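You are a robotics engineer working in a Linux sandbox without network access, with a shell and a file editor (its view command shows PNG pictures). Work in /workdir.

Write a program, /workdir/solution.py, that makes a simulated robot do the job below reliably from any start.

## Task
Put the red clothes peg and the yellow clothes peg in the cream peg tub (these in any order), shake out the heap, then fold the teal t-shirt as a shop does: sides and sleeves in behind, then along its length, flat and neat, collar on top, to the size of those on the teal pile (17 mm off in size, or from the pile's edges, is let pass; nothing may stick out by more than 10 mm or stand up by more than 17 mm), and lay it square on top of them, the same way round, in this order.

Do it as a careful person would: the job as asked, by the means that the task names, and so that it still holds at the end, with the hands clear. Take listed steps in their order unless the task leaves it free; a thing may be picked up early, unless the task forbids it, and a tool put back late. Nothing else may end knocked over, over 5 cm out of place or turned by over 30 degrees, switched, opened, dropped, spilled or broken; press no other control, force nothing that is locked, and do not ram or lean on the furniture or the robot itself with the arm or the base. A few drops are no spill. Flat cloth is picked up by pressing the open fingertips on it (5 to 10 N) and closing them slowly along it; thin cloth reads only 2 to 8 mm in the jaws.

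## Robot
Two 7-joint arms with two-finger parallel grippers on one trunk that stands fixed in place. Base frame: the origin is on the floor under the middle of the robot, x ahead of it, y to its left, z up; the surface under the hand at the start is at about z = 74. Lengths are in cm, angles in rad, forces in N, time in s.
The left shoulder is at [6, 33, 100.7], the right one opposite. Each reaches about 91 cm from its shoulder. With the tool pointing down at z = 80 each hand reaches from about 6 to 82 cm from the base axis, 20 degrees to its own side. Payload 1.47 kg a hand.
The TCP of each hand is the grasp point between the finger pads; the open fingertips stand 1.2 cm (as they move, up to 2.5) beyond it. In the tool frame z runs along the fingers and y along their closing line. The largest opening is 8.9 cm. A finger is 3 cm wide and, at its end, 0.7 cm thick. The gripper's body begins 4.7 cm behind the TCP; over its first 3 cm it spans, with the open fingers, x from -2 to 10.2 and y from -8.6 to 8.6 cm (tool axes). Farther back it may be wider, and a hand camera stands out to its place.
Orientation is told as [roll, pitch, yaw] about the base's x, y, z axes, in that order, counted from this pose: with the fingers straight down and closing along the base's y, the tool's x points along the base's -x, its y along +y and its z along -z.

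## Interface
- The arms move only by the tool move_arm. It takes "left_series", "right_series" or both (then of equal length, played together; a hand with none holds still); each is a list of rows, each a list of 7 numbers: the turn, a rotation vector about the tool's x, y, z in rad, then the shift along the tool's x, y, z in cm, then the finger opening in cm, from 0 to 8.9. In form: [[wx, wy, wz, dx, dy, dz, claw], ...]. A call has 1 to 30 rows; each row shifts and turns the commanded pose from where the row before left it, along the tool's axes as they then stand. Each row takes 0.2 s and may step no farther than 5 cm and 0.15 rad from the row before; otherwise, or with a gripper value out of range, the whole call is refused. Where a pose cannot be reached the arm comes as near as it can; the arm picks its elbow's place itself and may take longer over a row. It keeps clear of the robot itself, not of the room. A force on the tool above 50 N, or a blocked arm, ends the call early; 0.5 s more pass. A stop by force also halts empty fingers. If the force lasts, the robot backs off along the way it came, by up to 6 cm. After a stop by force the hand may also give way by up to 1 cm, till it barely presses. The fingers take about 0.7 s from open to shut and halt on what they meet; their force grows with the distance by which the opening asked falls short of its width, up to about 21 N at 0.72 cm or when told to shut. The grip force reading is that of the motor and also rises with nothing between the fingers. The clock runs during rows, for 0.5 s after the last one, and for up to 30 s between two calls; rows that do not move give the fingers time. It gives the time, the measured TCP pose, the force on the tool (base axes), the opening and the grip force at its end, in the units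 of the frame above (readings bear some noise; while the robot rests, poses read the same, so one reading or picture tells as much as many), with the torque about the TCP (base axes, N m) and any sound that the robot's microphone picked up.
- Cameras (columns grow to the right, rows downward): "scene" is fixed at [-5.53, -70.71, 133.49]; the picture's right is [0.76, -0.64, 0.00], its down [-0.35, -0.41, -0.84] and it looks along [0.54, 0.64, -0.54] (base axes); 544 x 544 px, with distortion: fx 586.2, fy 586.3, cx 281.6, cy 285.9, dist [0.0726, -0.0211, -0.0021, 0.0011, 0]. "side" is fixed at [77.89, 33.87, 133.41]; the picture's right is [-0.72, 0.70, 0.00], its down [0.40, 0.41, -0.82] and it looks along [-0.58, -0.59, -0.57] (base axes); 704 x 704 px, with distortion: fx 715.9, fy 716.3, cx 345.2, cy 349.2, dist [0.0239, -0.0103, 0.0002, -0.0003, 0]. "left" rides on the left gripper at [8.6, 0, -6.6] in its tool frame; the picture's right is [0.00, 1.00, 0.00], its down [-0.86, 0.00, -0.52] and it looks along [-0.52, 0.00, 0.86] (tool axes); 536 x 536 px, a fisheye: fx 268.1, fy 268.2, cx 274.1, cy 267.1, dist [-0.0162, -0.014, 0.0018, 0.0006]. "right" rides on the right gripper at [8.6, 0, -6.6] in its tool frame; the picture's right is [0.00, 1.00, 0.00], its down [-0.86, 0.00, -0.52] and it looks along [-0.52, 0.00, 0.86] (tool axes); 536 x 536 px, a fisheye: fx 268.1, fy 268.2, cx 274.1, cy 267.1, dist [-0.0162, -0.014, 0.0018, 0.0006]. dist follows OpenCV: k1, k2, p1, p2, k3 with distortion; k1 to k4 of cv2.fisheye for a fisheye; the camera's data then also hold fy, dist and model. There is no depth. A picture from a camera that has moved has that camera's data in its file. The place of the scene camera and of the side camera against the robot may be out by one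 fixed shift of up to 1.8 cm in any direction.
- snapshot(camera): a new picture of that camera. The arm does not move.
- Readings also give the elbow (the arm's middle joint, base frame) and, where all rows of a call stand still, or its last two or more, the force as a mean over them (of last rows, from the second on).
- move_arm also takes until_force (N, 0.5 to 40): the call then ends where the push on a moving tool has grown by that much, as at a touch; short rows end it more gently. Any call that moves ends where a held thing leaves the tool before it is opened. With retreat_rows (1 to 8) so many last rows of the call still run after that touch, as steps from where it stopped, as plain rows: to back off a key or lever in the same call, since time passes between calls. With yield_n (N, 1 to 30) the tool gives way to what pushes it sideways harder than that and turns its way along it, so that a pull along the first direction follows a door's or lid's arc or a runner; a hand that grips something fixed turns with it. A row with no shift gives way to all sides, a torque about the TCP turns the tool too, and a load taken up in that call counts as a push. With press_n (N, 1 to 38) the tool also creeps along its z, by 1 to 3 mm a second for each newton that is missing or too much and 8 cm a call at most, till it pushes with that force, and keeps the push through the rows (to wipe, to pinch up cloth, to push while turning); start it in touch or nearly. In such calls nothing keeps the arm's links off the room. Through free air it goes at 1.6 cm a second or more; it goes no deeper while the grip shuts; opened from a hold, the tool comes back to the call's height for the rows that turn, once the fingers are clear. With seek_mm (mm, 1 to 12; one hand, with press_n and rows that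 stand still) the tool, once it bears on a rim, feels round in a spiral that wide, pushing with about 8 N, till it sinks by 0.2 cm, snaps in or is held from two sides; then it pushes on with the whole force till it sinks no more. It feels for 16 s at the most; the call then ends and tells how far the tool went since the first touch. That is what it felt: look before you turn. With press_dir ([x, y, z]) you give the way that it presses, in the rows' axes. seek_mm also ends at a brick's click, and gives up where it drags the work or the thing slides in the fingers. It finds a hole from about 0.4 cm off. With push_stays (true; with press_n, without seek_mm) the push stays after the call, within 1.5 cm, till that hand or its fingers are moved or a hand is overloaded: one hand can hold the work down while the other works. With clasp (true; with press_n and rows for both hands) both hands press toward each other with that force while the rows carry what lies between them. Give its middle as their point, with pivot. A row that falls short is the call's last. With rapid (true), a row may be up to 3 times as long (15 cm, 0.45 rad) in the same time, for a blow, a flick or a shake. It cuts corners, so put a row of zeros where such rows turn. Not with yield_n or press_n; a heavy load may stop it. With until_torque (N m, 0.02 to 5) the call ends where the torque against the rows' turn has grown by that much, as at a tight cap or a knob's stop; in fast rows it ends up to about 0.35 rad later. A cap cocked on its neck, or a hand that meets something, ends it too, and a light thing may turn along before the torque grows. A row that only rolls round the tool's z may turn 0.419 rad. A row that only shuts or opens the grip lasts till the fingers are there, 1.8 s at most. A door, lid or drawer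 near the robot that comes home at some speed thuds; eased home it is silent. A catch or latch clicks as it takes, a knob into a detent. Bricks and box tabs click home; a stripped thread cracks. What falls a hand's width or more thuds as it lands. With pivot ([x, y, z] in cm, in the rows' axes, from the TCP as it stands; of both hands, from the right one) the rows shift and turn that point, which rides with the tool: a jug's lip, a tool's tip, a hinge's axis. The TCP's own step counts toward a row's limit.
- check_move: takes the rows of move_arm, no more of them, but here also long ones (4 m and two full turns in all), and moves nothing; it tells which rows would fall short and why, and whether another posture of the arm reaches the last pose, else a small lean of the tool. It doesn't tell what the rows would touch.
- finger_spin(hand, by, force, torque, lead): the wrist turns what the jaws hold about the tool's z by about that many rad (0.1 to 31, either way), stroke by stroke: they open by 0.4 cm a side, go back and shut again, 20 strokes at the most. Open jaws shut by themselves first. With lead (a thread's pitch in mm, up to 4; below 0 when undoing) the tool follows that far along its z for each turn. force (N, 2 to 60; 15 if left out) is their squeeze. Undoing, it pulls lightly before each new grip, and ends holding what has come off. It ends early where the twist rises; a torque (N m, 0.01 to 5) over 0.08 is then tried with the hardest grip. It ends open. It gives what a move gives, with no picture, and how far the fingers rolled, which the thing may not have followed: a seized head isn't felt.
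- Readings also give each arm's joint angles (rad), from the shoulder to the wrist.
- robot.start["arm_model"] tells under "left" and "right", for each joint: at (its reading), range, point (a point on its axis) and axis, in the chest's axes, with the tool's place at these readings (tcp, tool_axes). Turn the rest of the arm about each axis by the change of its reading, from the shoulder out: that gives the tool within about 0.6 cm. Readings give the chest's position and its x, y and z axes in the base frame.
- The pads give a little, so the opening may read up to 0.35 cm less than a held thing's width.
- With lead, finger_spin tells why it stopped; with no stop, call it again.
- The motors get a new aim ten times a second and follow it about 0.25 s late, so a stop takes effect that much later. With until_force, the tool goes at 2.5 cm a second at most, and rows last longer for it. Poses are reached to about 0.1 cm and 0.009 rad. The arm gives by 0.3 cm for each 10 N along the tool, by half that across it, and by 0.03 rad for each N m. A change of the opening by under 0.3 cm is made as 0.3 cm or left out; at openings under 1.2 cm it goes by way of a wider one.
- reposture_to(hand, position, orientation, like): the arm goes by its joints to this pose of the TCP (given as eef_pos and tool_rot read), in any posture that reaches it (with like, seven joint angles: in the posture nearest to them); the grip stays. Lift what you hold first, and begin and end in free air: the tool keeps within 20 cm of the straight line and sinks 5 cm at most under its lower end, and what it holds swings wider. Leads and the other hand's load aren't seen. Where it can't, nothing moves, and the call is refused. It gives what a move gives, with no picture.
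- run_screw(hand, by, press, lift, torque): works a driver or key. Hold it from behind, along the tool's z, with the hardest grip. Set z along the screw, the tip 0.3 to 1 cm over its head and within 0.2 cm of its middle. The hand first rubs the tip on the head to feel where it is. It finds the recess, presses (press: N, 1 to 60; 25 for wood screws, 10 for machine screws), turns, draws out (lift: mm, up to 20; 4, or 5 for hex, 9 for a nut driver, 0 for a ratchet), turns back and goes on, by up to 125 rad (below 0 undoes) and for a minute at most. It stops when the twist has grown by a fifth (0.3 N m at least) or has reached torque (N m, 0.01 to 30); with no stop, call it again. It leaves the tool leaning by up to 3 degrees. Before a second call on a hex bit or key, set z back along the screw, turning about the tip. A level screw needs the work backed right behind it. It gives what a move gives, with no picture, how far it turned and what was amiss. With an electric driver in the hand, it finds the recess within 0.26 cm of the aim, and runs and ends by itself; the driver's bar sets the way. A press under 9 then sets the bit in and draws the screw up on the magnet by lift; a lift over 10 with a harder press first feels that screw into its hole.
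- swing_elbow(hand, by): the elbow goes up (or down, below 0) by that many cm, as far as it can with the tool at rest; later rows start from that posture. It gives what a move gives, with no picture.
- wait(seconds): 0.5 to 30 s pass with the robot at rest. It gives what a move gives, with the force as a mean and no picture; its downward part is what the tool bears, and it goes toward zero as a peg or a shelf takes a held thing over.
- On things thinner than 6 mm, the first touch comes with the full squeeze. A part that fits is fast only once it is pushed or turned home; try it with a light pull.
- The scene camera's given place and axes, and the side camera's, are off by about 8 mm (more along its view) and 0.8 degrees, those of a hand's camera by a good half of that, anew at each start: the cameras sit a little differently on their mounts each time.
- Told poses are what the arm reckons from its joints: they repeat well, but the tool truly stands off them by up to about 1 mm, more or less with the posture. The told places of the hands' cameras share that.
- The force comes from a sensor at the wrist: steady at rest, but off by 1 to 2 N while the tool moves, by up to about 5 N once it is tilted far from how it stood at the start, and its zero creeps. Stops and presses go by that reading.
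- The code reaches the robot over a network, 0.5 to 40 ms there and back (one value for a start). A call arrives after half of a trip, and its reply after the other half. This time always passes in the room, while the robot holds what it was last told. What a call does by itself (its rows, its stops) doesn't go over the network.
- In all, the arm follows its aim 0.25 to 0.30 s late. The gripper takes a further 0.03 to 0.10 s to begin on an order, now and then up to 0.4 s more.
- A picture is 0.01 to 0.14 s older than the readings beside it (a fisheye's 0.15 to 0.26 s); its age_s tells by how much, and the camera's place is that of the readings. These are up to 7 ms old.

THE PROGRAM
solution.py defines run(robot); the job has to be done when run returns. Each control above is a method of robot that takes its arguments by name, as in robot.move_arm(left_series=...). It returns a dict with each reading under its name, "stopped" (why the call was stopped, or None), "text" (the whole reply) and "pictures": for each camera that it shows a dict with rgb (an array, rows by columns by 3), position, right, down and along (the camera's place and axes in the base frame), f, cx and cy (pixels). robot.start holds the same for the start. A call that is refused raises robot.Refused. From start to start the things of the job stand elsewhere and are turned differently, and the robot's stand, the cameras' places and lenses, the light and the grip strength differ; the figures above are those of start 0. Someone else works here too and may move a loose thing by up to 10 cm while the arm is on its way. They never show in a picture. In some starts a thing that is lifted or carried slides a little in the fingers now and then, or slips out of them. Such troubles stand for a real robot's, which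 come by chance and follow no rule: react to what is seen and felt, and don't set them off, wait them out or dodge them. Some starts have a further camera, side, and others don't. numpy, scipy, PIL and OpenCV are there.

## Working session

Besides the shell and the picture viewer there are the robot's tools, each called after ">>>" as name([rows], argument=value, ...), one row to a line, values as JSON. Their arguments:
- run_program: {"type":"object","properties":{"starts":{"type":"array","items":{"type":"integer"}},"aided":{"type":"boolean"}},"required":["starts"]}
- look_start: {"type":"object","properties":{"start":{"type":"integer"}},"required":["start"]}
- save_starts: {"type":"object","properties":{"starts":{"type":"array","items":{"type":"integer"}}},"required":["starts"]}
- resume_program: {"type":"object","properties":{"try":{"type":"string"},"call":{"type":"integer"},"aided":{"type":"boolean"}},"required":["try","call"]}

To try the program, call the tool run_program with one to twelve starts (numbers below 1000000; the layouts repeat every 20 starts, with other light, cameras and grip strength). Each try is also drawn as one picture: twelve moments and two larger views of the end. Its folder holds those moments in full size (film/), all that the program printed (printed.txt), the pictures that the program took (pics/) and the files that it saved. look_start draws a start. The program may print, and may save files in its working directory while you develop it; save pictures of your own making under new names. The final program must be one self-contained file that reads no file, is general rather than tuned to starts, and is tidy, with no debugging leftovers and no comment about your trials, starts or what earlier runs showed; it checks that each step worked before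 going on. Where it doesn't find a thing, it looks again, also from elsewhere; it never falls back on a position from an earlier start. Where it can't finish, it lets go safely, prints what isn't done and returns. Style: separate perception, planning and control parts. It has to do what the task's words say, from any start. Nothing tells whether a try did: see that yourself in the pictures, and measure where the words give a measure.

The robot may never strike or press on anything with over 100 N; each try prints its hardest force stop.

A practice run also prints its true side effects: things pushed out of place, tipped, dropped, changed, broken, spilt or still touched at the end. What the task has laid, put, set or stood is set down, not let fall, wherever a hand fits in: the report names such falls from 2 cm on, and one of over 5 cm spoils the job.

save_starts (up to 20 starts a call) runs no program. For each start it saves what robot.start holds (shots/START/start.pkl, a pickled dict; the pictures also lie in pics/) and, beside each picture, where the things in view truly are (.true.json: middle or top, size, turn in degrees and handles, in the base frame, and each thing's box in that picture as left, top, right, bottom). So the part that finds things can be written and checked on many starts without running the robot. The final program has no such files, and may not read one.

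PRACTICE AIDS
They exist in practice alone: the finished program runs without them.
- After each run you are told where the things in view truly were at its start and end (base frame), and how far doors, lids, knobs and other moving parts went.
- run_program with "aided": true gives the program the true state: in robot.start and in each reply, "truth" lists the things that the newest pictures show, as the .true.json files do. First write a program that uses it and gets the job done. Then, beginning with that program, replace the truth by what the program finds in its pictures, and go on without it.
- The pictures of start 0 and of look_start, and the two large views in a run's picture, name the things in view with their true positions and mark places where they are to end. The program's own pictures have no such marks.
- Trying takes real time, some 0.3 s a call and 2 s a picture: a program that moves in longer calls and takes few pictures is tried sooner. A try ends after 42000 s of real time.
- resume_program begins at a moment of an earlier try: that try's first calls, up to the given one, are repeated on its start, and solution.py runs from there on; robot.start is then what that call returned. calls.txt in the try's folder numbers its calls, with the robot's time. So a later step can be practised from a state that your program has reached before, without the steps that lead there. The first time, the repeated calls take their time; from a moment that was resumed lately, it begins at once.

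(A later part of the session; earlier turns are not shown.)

>>> run_program(starts=[18,13,2,10,3,6])

```text
start 18: the program ran to its end; ended at 179 s after 111 calls; force stops 0; side effects: none; picture: runs/016_start18/film.png
truly, at the start (base frame, cm): red clothes peg middle [41.1, -43.3, 75.6], turned -83.0 degrees; peg tub top [52.7, -45.8, 75.2], turned -87.0 degrees; yellow clothes peg middle [41.3, -48.8, 75.6], turned -83.0 degrees; teal t-shirt middle [48.1, -12.3, 77.0], its own corners (two of the hem, then the upper outer ends) [[55.2, -11.5, 74.2], [49.7, -12.1, 74.1], [44.5, -2.1, 74.1], [54.1, -19.8, 74.1]], the middle of its top edge [39.5, -9.6, 74.4], 20% lying open; folded teal t-shirt middle [46.0, -64.2, 77.9], turned -86.0 degrees; plywood shirt board middle [46.2, -57.6, 74.4], turned -87.0 degrees; folded teal t-shirt middle [47.2, -63.6, 75.8], turned -89.0 degrees; cream peg tub middle [52.7, -45.8, 76.8], turned -87.0 degrees
truly, at the end (base frame, cm): red clothes peg middle [39.4, -43.2, 75.6], turned -92.0 degrees; peg tub top [50.6, -47.4, 75.2], turned -95.0 degrees; yellow clothes peg middle [38.9, -48.6, 75.6], turned -92.0 degrees; teal t-shirt middle [47.6, -34.1, 76.3], its own corners (two of the hem, then the upper outer ends) [[56.5, -24.2, 74.2], [49.7, -27.4, 74.3], [41.6, -24.2, 74.1], [53.1, -41.1, 74.1]], the middle of its top edge [38.7, -31.2, 74.4], 24% lying open; cream peg tub middle [50.6, -47.4, 76.8], turned -95.0 degrees; plywood shirt board middle [42.5, -58.1, 74.4], turned -96.0 degrees; folded teal t-shirt middle [41.3, -64.6, 77.9], turned -94.0 degrees; folded teal t-shirt middle [42.3, -64.8, 75.8], turned -97.0 degrees; pink washing tub middle [68.0, 22.6, 77.5], turned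 -2.0 degrees

start 13: the program ran to its end; ended at 129 s after 92 calls; force stops 0; side effects: none; picture: runs/016_start13/film.png
truly, at the start (base frame, cm): red clothes peg middle [37.2, -38.1, 75.6], turned -92.0 degrees; peg tub top [48.3, -42.3, 75.2], turned -96.0 degrees; yellow clothes peg middle [37.6, -42.8, 75.6], turned 75.0 degrees; teal t-shirt middle [43.1, -7.2, 77.0], its own corners (two of the hem, then the upper outer ends) [[50.2, -6.5, 74.2], [44.7, -7.1, 74.1], [39.5, 2.9, 74.1], [49.1, -14.8, 74.1]], the middle of its top edge [34.5, -4.6, 74.4], 20% lying open; folded teal t-shirt middle [38.9, -59.6, 77.9], turned -95.0 degrees; folded teal t-shirt middle [39.9, -59.8, 75.8], turned -97.0 degrees; plywood shirt board middle [40.1, -53.0, 74.4], turned -96.0 degrees; cream peg tub middle [48.3, -42.3, 76.8], turned -96.0 degrees; pink washing tub middle [63.4, 26.5, 77.5], turned -8.0 degrees
truly, at the end (base frame, cm): red clothes peg middle [38.6, -39.8, 75.6], turned -83.0 degrees; peg tub top [49.9, -42.6, 75.2], turned -92.0 degrees; yellow clothes peg middle [39.2, -43.8, 75.6], turned 79.0 degrees; teal t-shirt middle [37.9, -29.9, 76.0], its own corners (two of the hem, then the upper outer ends) [[45.3, -20.6, 74.2], [40.8, -23.9, 74.6], [30.4, -21.1, 74.1], [45.1, -35.3, 74.3]], the middle of its top edge [28.3, -28.7, 74.2], 24% lying open; cream peg tub middle [49.9, -42.6, 76.8], turned -92.0 degrees; plywood shirt board middle [42.5, -53.9, 74.4], turned -92.0 degrees; folded teal t-shirt middle [41.8, -60.5, 77.9], turned -91.0 degrees; folded teal t-shirt middle [42.8, -60.3, 75.8], turned -93.0 degrees; pink washing tub middle [63.4, 26.5, 77.5], turned -8.0 degrees
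CRASH

start 2: the program ran to its end; ended at 153 s after 90 calls; force stops 0; side effects: none; picture: runs/016_start2/film.png
truly, at the start (base frame, cm): red clothes peg middle [36.0, -35.6, 75.6], turned -85.0 degrees; peg tub top [47.5, -38.5, 75.2], turned -89.0 degrees; yellow clothes peg middle [36.1, -41.1, 75.6], turned -85.0 degrees; teal t-shirt middle [44.9, -4.7, 77.0], its own corners (two of the hem, then the upper outer ends) [[37.8, -5.5, 74.2], [43.3, -4.9, 74.1], [48.5, -14.9, 74.1], [38.9, 2.8, 74.1]], the middle of its top edge [53.5, -7.4, 74.4], 20% lying open; folded teal t-shirt middle [40.2, -56.8, 77.9], turned -88.0 degrees; folded teal t-shirt middle [41.2, -56.3, 75.8], turned -91.0 degrees; plywood shirt board middle [40.6, -50.1, 74.4], turned -89.0 degrees; cream peg tub middle [47.5, -38.5, 76.8], turned -89.0 degrees
truly, at the end (base frame, cm): red clothes peg middle [36.1, -36.1, 75.6], turned -86.0 degrees; peg tub top [47.6, -39.1, 75.2], turned -90.0 degrees; yellow clothes peg middle [36.1, -41.6, 75.6], turned -86.0 degrees; teal t-shirt middle [43.6, -10.8, 75.9], its own corners (two of the hem, then the upper outer ends) [[37.5, -6.2, 74.2], [43.3, -11.6, 74.4], [45.6, -32.0, 74.1], [40.7, 5.7, 74.1]], the middle of its top edge [53.3, -12.5, 74.6], 33% lying open; cream peg tub middle [47.6, -39.1, 76.8], turned -90.0 degrees; plywood shirt board middle [40.6, -50.6, 74.4], turned -90.0 degrees; folded teal t-shirt middle [40.1, -57.2, 77.9], turned -89.0 degrees; folded teal t-shirt middle [41.1, -56.8, 75.8], turned -91.0 degrees

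start 10: the program ran to its end; ended at 145 s after 95 calls; force stops 0; side effects: none; picture: runs/016_start10/film.png
truly, at the start (base frame, cm): red clothes peg middle [32.8, -31.8, 75.6], turned 84.0 degrees; peg tub top [48.8, -34.7, 75.2], turned -89.0 degrees; yellow clothes peg middle [34.9, -36.7, 75.6], turned 117.0 degrees; teal t-shirt middle [43.1, -2.3, 77.0], its own corners (two of the hem, then the upper outer ends) [[50.2, -1.5, 74.2], [44.7, -2.1, 74.1], [39.5, 7.9, 74.1], [49.1, -9.8, 74.1]], the middle of its top edge [34.5, 0.4, 74.4], 20% lying open; folded teal t-shirt middle [41.5, -53.0, 77.9], turned -88.0 degrees; folded teal t-shirt middle [42.5, -52.5, 75.8], turned -91.0 degrees; plywood shirt board middle [41.9, -46.3, 74.4], turned -89.0 degrees; cream peg tub middle [48.8, -34.7, 76.8], turned -89.0 degrees
truly, at the end (base frame, cm): red clothes peg middle [32.9, -32.0, 75.6], turned 84.0 degrees; peg tub top [48.9, -35.0, 75.2], turned -90.0 degrees; yellow clothes peg middle [35.1, -36.9, 75.6], turned 116.0 degrees; teal t-shirt middle [42.4, -3.4, 76.2], its own corners (two of the hem, then the upper outer ends) [[49.8, -1.0, 74.2], [43.7, -2.2, 74.2], [37.3, 7.0, 74.1], [49.6, -9.9, 74.1]], the middle of its top edge [33.5, -0.7, 74.4], 21% lying open; cream peg tub middle [48.9, -35.0, 76.8], turned -90.0 degrees; plywood shirt board middle [42.0, -46.6, 74.4], turned -90.0 degrees; folded teal t-shirt middle [41.5, -53.2, 77.9], turned -88.0 degrees; folded teal t-shirt middle [42.5, -52.8, 75.8], turned -91.0 degrees; pink washing tub middle [55.5, 33.7, 77.5], turned 19.0 degrees

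start 3: the program ran to its end; ended at 157 s after 92 calls; force stops 0; side effects: none; picture: runs/016_start3/film.png
truly, at the start (base frame, cm): red clothes peg middle [44.7, -38.7, 75.6], turned 154.0 degrees; peg tub top [55.5, -43.3, 75.2], turned -91.0 degrees; yellow clothes peg middle [44.0, -45.5, 75.6], turned -87.0 degrees; teal t-shirt middle [48.1, -7.3, 77.0], its own corners (two of the hem, then the upper outer ends) [[55.2, -6.5, 74.2], [49.7, -7.1, 74.1], [44.5, 2.9, 74.1], [54.1, -14.8, 74.1]], the middle of its top edge [39.5, -4.6, 74.4], 20% lying open; folded teal t-shirt middle [47.6, -61.3, 77.9], turned -90.0 degrees; folded teal t-shirt middle [48.6, -61.0, 75.8], turned -93.0 degrees; plywood shirt board middle [48.3, -54.6, 74.4], turned -91.0 degrees; cream peg tub middle [55.5, -43.3, 76.8], turned -91.0 degrees
truly, at the end (base frame, cm): red clothes peg middle [44.7, -38.9, 75.6], turned 153.0 degrees; peg tub top [55.5, -43.3, 75.2], turned -91.0 degrees; yellow clothes peg middle [44.0, -45.6, 75.6], turned -87.0 degrees; teal t-shirt middle [49.8, -27.1, 76.3], its own corners (two of the hem, then the upper outer ends) [[58.8, -17.3, 74.2], [52.2, -21.2, 74.2], [44.4, -16.1, 74.1], [54.4, -37.0, 74.1]], the middle of its top edge [41.4, -23.5, 74.5], 25% lying open; cream peg tub middle [55.5, -43.3, 76.8], turned -91.0 degrees; plywood shirt board middle [48.3, -54.6, 74.4], turned -91.0 degrees; folded teal t-shirt middle [47.7, -61.3, 77.9], turned -90.0 degrees; folded teal t-shirt middle [48.7, -61.0, 75.8], turned -92.0 degrees; pink washing tub middle [59.4, 31.1, 77.5], turned 12.0 degrees

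start 6: the program ran to its end; ended at 164 s after 110 calls; force stops 1, the hardest at 50 N; side effects: none; picture: runs/016_start6/film.png
truly, at the start (base frame, cm): red clothes peg middle [40.2, -32.0, 75.6], turned -91.0 degrees; peg tub top [51.4, -36.0, 75.2], turned -95.0 degrees; yellow clothes peg middle [39.7, -37.4, 75.6], turned -91.0 degrees; teal t-shirt middle [49.9, 0.3, 77.0], its own corners (two of the hem, then the upper outer ends) [[42.8, -0.5, 74.2], [48.3, 0.1, 74.1], [53.5, -9.9, 74.1], [43.9, 7.8, 74.1]], the middle of its top edge [58.5, -2.4, 74.4], 20% lying open; folded teal t-shirt middle [42.2, -53.4, 77.9], turned -94.0 degrees; folded teal t-shirt middle [43.2, -53.5, 75.8], turned -97.0 degrees; plywood shirt board middle [43.3, -46.8, 74.4], turned -95.0 degrees; cream peg tub middle [51.4, -36.0, 76.8], turned -95.0 degrees
truly, at the end (base frame, cm): red clothes peg middle [40.5, -32.3, 75.6], turned -93.0 degrees; peg tub top [51.5, -36.8, 75.2], turned -97.0 degrees; yellow clothes peg middle [39.8, -37.8, 75.6], turned -93.0 degrees; teal t-shirt middle [49.9, 0.3, 77.0], its own corners (two of the hem, then the upper outer ends) [[42.8, -0.5, 74.2], [48.3, 0.1, 74.1], [53.5, -9.9, 74.1], [43.9, 7.8, 74.1]], the middle of its top edge [58.5, -2.4, 74.4], 20% lying open; cream peg tub middle [51.5, -36.8, 76.8], turned -97.0 degrees; plywood shirt board middle [43.1, -47.3, 74.4], turned -97.0 degrees; folded teal t-shirt middle [41.8, -53.8, 77.9], turned -96.0 degrees; folded teal t-shirt middle [42.8, -54.1, 75.8], turned -99.0 degrees
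```

```bash
cd /workdir && ls runs | grep 016 && for d in runs/016_start*; do echo "== $d"; ls $d | head -20; grep -n -E "Mishap|Traceback|out of reach|Error" $d/log.txt | head -10; done
```

```text
016_start10
016_start13
016_start18
016_start2
016_start3
016_start6
== runs/016_start10
calls.txt
film
film.png
log.txt
pics
printed.txt
solution.py
v002_left.pkl
v003_right.pkl
v005_left.pkl
v006_right.pkl
v008_left.pkl
v009_right.pkl
v011_left.pkl
v012_right.pkl
v014_right.pkl
v017_left.pkl
v018_right.pkl
v025_left.pkl
v026_right.pkl
== runs/016_start13
calls.txt
film
film.png
log.txt
pics
printed.txt
solution.py
v002_left.pkl
v003_right.pkl
v005_left.pkl
v006_right.pkl
v008_left.pkl
v009_right.pkl
v011_left.pkl
v012_right.pkl
v014_right.pkl
v017_left.pkl
v018_right.pkl
v026_left.pkl
v027_right.pkl
76:#57 t=94.5 rt=13 n=15 fold_over L[26.5, 2.7, 78.8] F[-0.2, -0.2, 0.1] g0.0 e[2, 26, 129] R[24.7, -9.9, 79.2] F[-1.0, -0.8, -0.3] g0.0 e[-3, -31, 129]  right hand out of reach, approached as far as the arm can: row 15 (row 15: the arm would meet the robot's body; short by 0.7 cm and 0.0 rad)
99:   !! Mishap ('the shirt does not lie where it should',) ['stack']
106:Traceback (most recent call last):
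121:    raise Mishap("the shirt does not lie where it should")
122:<run_path>.Mishap: the shirt does not lie where it should
== runs/016_start18
calls.txt
film
film.png
log.txt
pics
printed.txt
solution.py
v002_left.pkl
v003_right.pkl
v005_left.pkl
v006_right.pkl
v008_left.pkl
v009_right.pkl
v011_left.pkl
v012_right.pkl
v014_right.pkl
v017_left.pkl
v018_right.pkl
v028_left.pkl
v029_right.pkl
89:#68 t=121.5 rt=13 n=15 fold_over L[26.7, 2.0, 78.7] F[0.3, 0.0, 0.2] g0.0 e[3, 26, 129] R[24.6, -10.6, 79.5] F[-0.2, -0.1, 0.0] g0.0 e[-4, -31, 129]  right hand out of reach, approached as far as the arm can: row 15 (row 15: the arm would meet the robot's body; short by 0.8 cm and 0.0 rad)
== runs/016_start2
calls.txt
film
film.png
log.txt
pics
printed.txt
solution.py
v002_left.pkl
v003_right.pkl
v005_left.pkl
v006_right.pkl
v008_left.pkl
v009_right.pkl
v011_left.pkl
v012_right.pkl
v014_right.pkl
v017_left.pkl
v018_right.pkl
v028_left.pkl
v029_right.pkl
70:#57 t=98.9 rt=13 n=15 fold_over L[26.2, 3.0, 78.7] F[-0.2, -0.3, 0.2] g0.0 e[1, 26, 129] R[24.8, -9.7, 79.1] F[1.2, -0.1, -0.6] g0.0 e[-3, -30, 129]  right hand out of reach, approached as far as the arm can: row 15 (row 15: the arm would meet the robot's body; short by 0.6 cm and 0.0 rad)
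== runs/016_start3
calls.txt
film
film.png
log.txt
pics
printed.txt
solution.py
v002_left.pkl
v003_right.pkl
v005_left.pkl
v006_right.pkl
v008_left.pkl
v009_right.pkl
v011_left.pkl
v012_right.pkl
v014_right.pkl
v017_left.pkl
v018_right.pkl
v027_left.pkl
v028_right.pkl
== runs/016_start6
calls.txt
film
film.png
log.txt
pics
printed.txt
solution.py
v002_left.pkl
v003_right.pkl
v005_left.pkl
v006_right.pkl
v008_left.pkl
v009_right.pkl
v011_left.pkl
v012_right.pkl
v014_right.pkl
v017_left.pkl
v018_right.pkl
v027_left.pkl
v028_right.pkl
```

```bash
cd /workdir && wc -l src/* dev/*
```

```text
    81 src/p0_head.py
   210 src/p1_camera.py
   105 src/p2_things.py
    97 src/p3_shirt.py
   154 src/p4_paths.py
   213 src/p5_plans.py
   127 src/p6_control.py
   277 src/p7_job.py
    14 dev/b1.py
   191 dev/base.py
    18 dev/cmp.py
    66 dev/dry.py
    16 dev/e1.py
    29 dev/e2.py
    30 dev/e3.py
    38 dev/e4.py
    52 dev/e5.py
    41 dev/e6.py
    46 dev/e7.py
    28 dev/e8.py
    30 dev/e9.py
     8 dev/ed.py
    21 dev/fin.py
    17 dev/lay.py
     6 dev/load.py
    31 dev/mock.py
     0 dev/mounts008.pkl
    12 dev/sils.py
    19 dev/story.py
    10 dev/t1.py
     7 dev/t2.py
    22 dev/tcal.py
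    42 dev/tcal2.py
    14 dev/them.py
    15 dev/tmask.py
    17 dev/tpink.py
    16 dev/tthings.py
    30 dev/tvs.py
    72 dev/wrap.py
     9 dev/zoom.py
     7 dev/zs.py
  2238 total
```

```bash
cd /workdir && cat src/p0_head.py src/p1_camera.py
```

```text
"""Pegs into their tub; the t-shirt shaken out, folded and laid on the pile.

Lengths are in cm and angles in rad, in the robot's base frame. The file has
four parts: perception, planning, control, and the job that ties them together.
"""
import itertools
from collections import namedtuple
from contextlib import suppress

import cv2
import numpy as np
from scipy.ndimage import maximum_filter1d
from scipy.optimize import least_squares, minimize
from scipy.spatial.transform import Rotation

PI = np.pi
LEFT, RIGHT = "left", "right"
HANDS = (LEFT, RIGHT)
SIDE = {LEFT: 1.0, RIGHT: -1.0}
AHEAD = np.array([1.0, 0.0])

TABLE = 74.0
BOARD_TOP = TABLE + 0.8
BOARD_HALF = np.array([13.0, 17.0])
BOARD_CORNERS = BOARD_HALF * [(1, -1), (1, 1), (-1, 1), (-1, -1)]
BASIN_HEIGHT = 7.0
TUB_SIDE, TUB_HEIGHT, TUB_FLOOR = 9.5, 4.0, 0.4
PEG_LENGTH, PEG_HEIGHT = 7.2, 1.6
PILE_TOP = BOARD_TOP + 4.2


class Unfinished(Exception):
    """A step of the job that could not be done."""


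class Mishap(Exception):
    """Something went wrong that another attempt may put right."""


def unit(vector):
    vector = np.asarray(vector, float)
    return vector / (np.linalg.norm(vector) + 1e-12)


def heading(vector):
    return float(np.arctan2(vector[1], vector[0]))


def towards(angle):
    return np.array([np.cos(angle), np.sin(angle)])


def left_of(vector):
    return np.array([-vector[1], vector[0]])


def wrapped(angle, period=2 * PI):
    return (angle + period / 2) % period - period / 2


def distance(a, b):
    return float(np.linalg.norm(np.subtract(a, b)))


class Place(namedtuple("Place", "origin angle")):
    """A frame on the table: its first axis points along `angle`."""

    @property
    def along(self):
        return towards(self.angle)

    @property
    def across(self):
        return left_of(self.along)

    def world(self, points):
        return self.origin + np.asarray(points, float) @ np.array([self.along, self.across])

    def local(self, points):
        return (np.asarray(points, float) - self.origin) @ np.array([self.along, self.across]).T


# ---------------------------------------------------------------------------
# Perception: cameras
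# ---------------------------------------------------------------------------

class Picture:
    """A hand camera's picture. `mount` is the camera's error on its mount: a turn and a shift in its own axes."""

    def __init__(self, data, mount=np.zeros(6), opening=8.9):
        self.data = data
        self.finger_at = 0.04 + 0.043 * opening
        self.rgb = data["rgb"]
        told = np.array([data["right"], data["down"], data["along"]], float).T
        self.axes = told @ Rotation.from_rotvec(mount[:3]).as_matrix()
        self.position = np.asarray(data["position"], float) + told @ mount[3:]
        self.focal = np.array([data["f"], data["fy"]])
        self.centre = np.array([data["cx"], data["cy"]])

    def _bent(self, angle):
        k, square = self.data["dist"], angle * angle
        return angle * (1 + square * (k[0] + square * (k[1] + square * (k[2] + square * k[3]))))

    def pixels(self, points):
        seen = (np.asarray(points, float) - self.position) @ self.axes
        radius = np.hypot(seen[..., 0], seen[..., 1]) + 1e-9
        angle = np.arctan2(radius, seen[..., 2])
        pixels = seen[..., :2] * (self._bent(angle) / radius)[..., None] * self.focal + self.centre
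        return np.where((angle < 1.2)[..., None], pixels, -1e4)

    def bearings(self, pixels):
        """Unit rays in the camera's own axes."""
        flat = (np.asarray(pixels, float) - self.centre) / self.focal
        bent = np.linalg.norm(flat, axis=-1) + 1e-9
        angle = bent.copy()
        for _ in range(5):
            angle += bent - self._bent(angle)
        return np.concatenate([flat * (np.sin(angle) / bent)[..., None], np.cos(angle)[..., None]], -1)

    def usable(self):
        """Pixels inside the fisheye's circle that do not show the gripper."""
        rows, columns = np.indices(self.rgb.shape[:2])
        x, y = (columns - self.centre[0]) / self.focal[0], (rows - self.centre[1]) / self.focal[1]
        gripper = (y > 0.62) | ((y > 0.16) & (np.abs(np.abs(x) - self.finger_at - 0.5 * (y - 0.16)) < 0.09 + 0.6 * (y - 0.16)))
        return ((np.hypot(x, y) < 1.06) & ~gripper).astype(np.uint8)


def matched_bearings(pictures):
    """Features that two pictures share, as (first picture, second picture, rays in the first, rays in the second)."""
    sift = cv2.SIFT_create(nfeatures=3000, contrastThreshold=0.006, enable_precise_upscale=True)
    rays, looks = [], []
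    for picture in pictures:
        points, look = sift.detectAndCompute(cv2.cvtColor(picture.rgb, cv2.COLOR_RGB2GRAY), picture.usable())
        rays.append(picture.bearings([point.pt for point in points]))
        looks.append(np.sqrt(look / (look.sum(1, keepdims=True) + 1e-6)))
    pairs = []
    for i, j in itertools.combinations(range(len(pictures)), 2):
        a, b = rays[i] @ pictures[i].axes.T, rays[j] @ pictures[j].axes.T
        base = unit(pictures[j].position - pictures[i].position)
        normals = np.cross(base, a)
        normals /= np.linalg.norm(normals, axis=1, keepdims=True)
        can_meet = (np.abs(normals @ b.T) < 0.06) & ((a @ base)[:, None] > b @ base - 0.05) & (a @ b.T > 0.7)
        unlike = np.where(can_meet, np.sqrt(np.maximum(2 - 2 * looks[i] @ looks[j].T, 0)), 2)
        own = np.arange(len(a))
        best, second = np.argsort(unlike, 1)[:, :2].T
        good = (unlike[own, best] < np.minimum(0.8 * unlike[own, second], 0.42)) & (unlike.argmin(0)[best] == own)
        pairs.append((i, j, rays[i][good], rays[j][best[good]]))
    return pairs


def calibrate_mount(shots):
    """The mount error that makes the features matched between one camera's pictures meet in space."""
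    pairs = matched_bearings([Picture(shot) for shot in shots])

    def misses(mount):
        mounted = [Picture(shot, mount) for shot in shots]
        out = []
        for i, j, first, second in pairs:
            a, b = first @ mounted[i].axes.T, second @ mounted[j].axes.T
            base = unit(mounted[j].position - mounted[i].position)
            spread = np.hypot(np.linalg.norm(np.cross(base, a), axis=1), np.linalg.norm(np.cross(base, b), axis=1))
            out.append(np.cross(a, b) @ base / (spread + 1e-6))
        return np.concatenate(out)

    expected = np.array([0.01, 0.01, 0.01, 0.5, 0.5, 0.5])
    mount = np.zeros(6)
    for noise in (0.015, 0.005, 0.002):
        fit = least_squares(lambda m: np.r_[misses(m) / noise, 0.5 * m / expected], mount, loss="cauchy", x_scale=expected)
        mount = fit.x
    return mount


class TopView:
    """A picture redrawn as seen from straight above, for things at height z, with the table's colour made grey."""

    def __init__(self, picture, z, x_range, y_range, cell=0.15):
        self.cell = cell
        self.corner = np.array([x_range[0], y_range[0]], float)
        x, y = np.meshgrid(np.arange(*x_range, cell), np.arange(*y_range, cell), indexing="ij")
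        self.points = np.stack([x, y], -1)
        pixels = picture.pixels(np.stack([x, y, np.full_like(x, z)], -1)).astype(np.float32)
        self.seen = cv2.remap(picture.usable(), pixels, None, cv2.INTER_NEAREST) > 0
        rgb = cv2.remap(picture.rgb, pixels, None, cv2.INTER_LINEAR).astype(np.float32)
        self.rgb = cv2.GaussianBlur(rgb / table_colour(picture), (0, 0), 0.12 / cell)

    def cells(self, points):
        return (np.asarray(points, float) - self.corner) / self.cell

    def sample(self, field, points):
        cells = self.cells(points).astype(np.float32).reshape(-1, 1, 2)[..., ::-1]
        values = cv2.remap(field, np.ascontiguousarray(cells), None, cv2.INTER_LINEAR, borderMode=cv2.BORDER_REPLICATE)
        return values.reshape(np.shape(points)[:-1])

    def patches(self, mask, least_area):
        """Connected parts of a mask, largest first."""
        count, labels, stats, _ = cv2.connectedComponentsWithStats(mask.astype(np.uint8))
        areas = stats[:, cv2.CC_STAT_AREA] * self.cell ** 2
        return [labels == k for k in sorted(range(1, count), key=lambda k: -areas[k]) if areas[k] >= least_area]

    def outline(self, mask):
        contours, _ = cv2.findContours(mask.astype(np.uint8), cv2.RETR_EXTERNAL, cv2.CHAIN_APPROX_NONE)
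        return self.corner + max(contours, key=len)[:, 0, ::-1] * self.cell

    def depth(self, mask):
        """Distance to the mask's edge: positive inside, negative outside."""
        inside = cv2.distanceTransform(mask.astype(np.uint8), cv2.DIST_L2, 5)
        outside = cv2.distanceTransform((~mask).astype(np.uint8), cv2.DIST_L2, 5)
        return np.where(mask, inside - 0.5, 0.5 - outside).astype(np.float32) * self.cell

    def grown(self, mask, by):
        size = 2 * int(round(abs(by) / self.cell)) + 1
        disc = cv2.getStructuringElement(cv2.MORPH_ELLIPSE, (size, size))
        return (cv2.dilate if by > 0 else cv2.erode)(mask.astype(np.uint8), disc) > 0

    def area(self, mask):
        return float(mask.sum()) * self.cell ** 2

    def coloured(self, colour, paler=0.0):
        """Where the view has a colour; `paler` lets weaker shades of yellow and red pass."""
        red, green, blue = np.moveaxis(self.rgb, -1, 0)
        cool = (green + blue) / 2
        if colour == "teal":
            return (red < 0.66 * cool) & (cool - red > 0.06) & self.seen
        masks = {
            "yellow": lambda: (blue < (0.6 + paler) * green) & (green > 0.7 * red),
            "red": lambda: (green < (0.57 + 0.7 * paler) * red) & (blue < 0.68 * red) & (blue > 0.8 * green),
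            "pink": lambda: (green < 0.72 * red) & (blue > 1.08 * green),
            "wood": lambda: (blue < 0.74 * red) & (green > 0.62 * red) & (green < red),
        }
        return masks[colour]() & (red > 0.25) & self.seen


def table_colour(picture):
    x, y = np.meshgrid(np.arange(26, 80, 1.0), np.arange(-70, 30, 1.0))
    pixels = picture.pixels(np.stack([x, y, np.full_like(x, TABLE)], -1)).astype(np.float32)
    seen = cv2.remap(picture.usable(), pixels, None, cv2.INTER_NEAREST) > 0
    colours = cv2.remap(picture.rgb, pixels, None, cv2.INTER_LINEAR)[seen].astype(np.float32) + 1
    plain = colours[colours.min(1) > 0.62 * colours.max(1)]
    return np.median(plain if len(plain) > 20 else colours, axis=0)


class Edge:
    """A line with the thing on its left, to be matched with a field that is +1 on the thing and -1 beside it."""

    def __init__(self, *lines, margin=0.8):
        points, inward = [], []
        for a, b in (pair for line in lines for pair in zip(line, line[1:])):
            count = int(np.ceil(distance(a, b) / 0.8))
            points += [np.add(a, np.subtract(b, a) * (k + 0.5) / count) for k in range(count)]
            inward += [left_of(unit(np.subtract(b, a)))] * count
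        self.points = np.array(points)
        self.probes = np.array([self.points + margin * np.array(inward), self.points - margin * np.array(inward)])

    def match(self, view, field, place):
        inside, outside = view.sample(field, place.world(self.probes))
        return float(np.mean(inside - outside) / 2)

    def settle(self, view, field, place):
        """The best matching frame near `place`."""
        middle = self.points.mean(0)

        def shifted(frame):
            return Place(frame.world(-middle), frame.angle)

        start = Place(place.world(middle), place.angle)
        return shifted(refined(start, lambda frame: -self.match(view, field, shifted(frame)), 0.4, 0.04))

    def search(self, view, field, angles):
        """The best matching frame anywhere in the view."""
        stride = int(round(0.45 / view.cell))
        coarse, middle = np.ascontiguousarray(field[::stride, ::stride]), self.points.mean(0)
        found = []
        for angle in angles:
            cells = np.round(Place(np.zeros(2), angle).world(self.probes - middle) / (stride * view.cell)).astype(int)
            radius = np.abs(cells).max()
            kernel = np.zeros((2 * radius + 1,) * 2, np.float32)
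            for side, weight in zip(cells + radius, (1, -1)):
                np.add.at(kernel, tuple(side.T), weight)
            score = cv2.filter2D(coarse, -1, kernel, borderType=cv2.BORDER_REPLICATE)
            at = view.points[::stride, ::stride][np.unravel_index(score.argmax(), score.shape)]
            found.append((score.max(), Place(Place(at, angle).world(-middle), angle)))
        return self.settle(view, field, max(found, key=lambda item: item[0])[1])


def refined(place, cost, shift, turn):
    """The frame near `place` with the least cost."""
    start = np.array([*place.origin, place.angle])
    simplex = start + np.vstack([np.zeros(3), np.diag([shift, shift, turn])])
    options = dict(initial_simplex=simplex, xatol=4e-3, fatol=1e-4)
    best = minimize(lambda q: cost(Place(q[:2], q[2])), start, method="Nelder-Mead", options=options).x
    return Place(best[:2], best[2])
```

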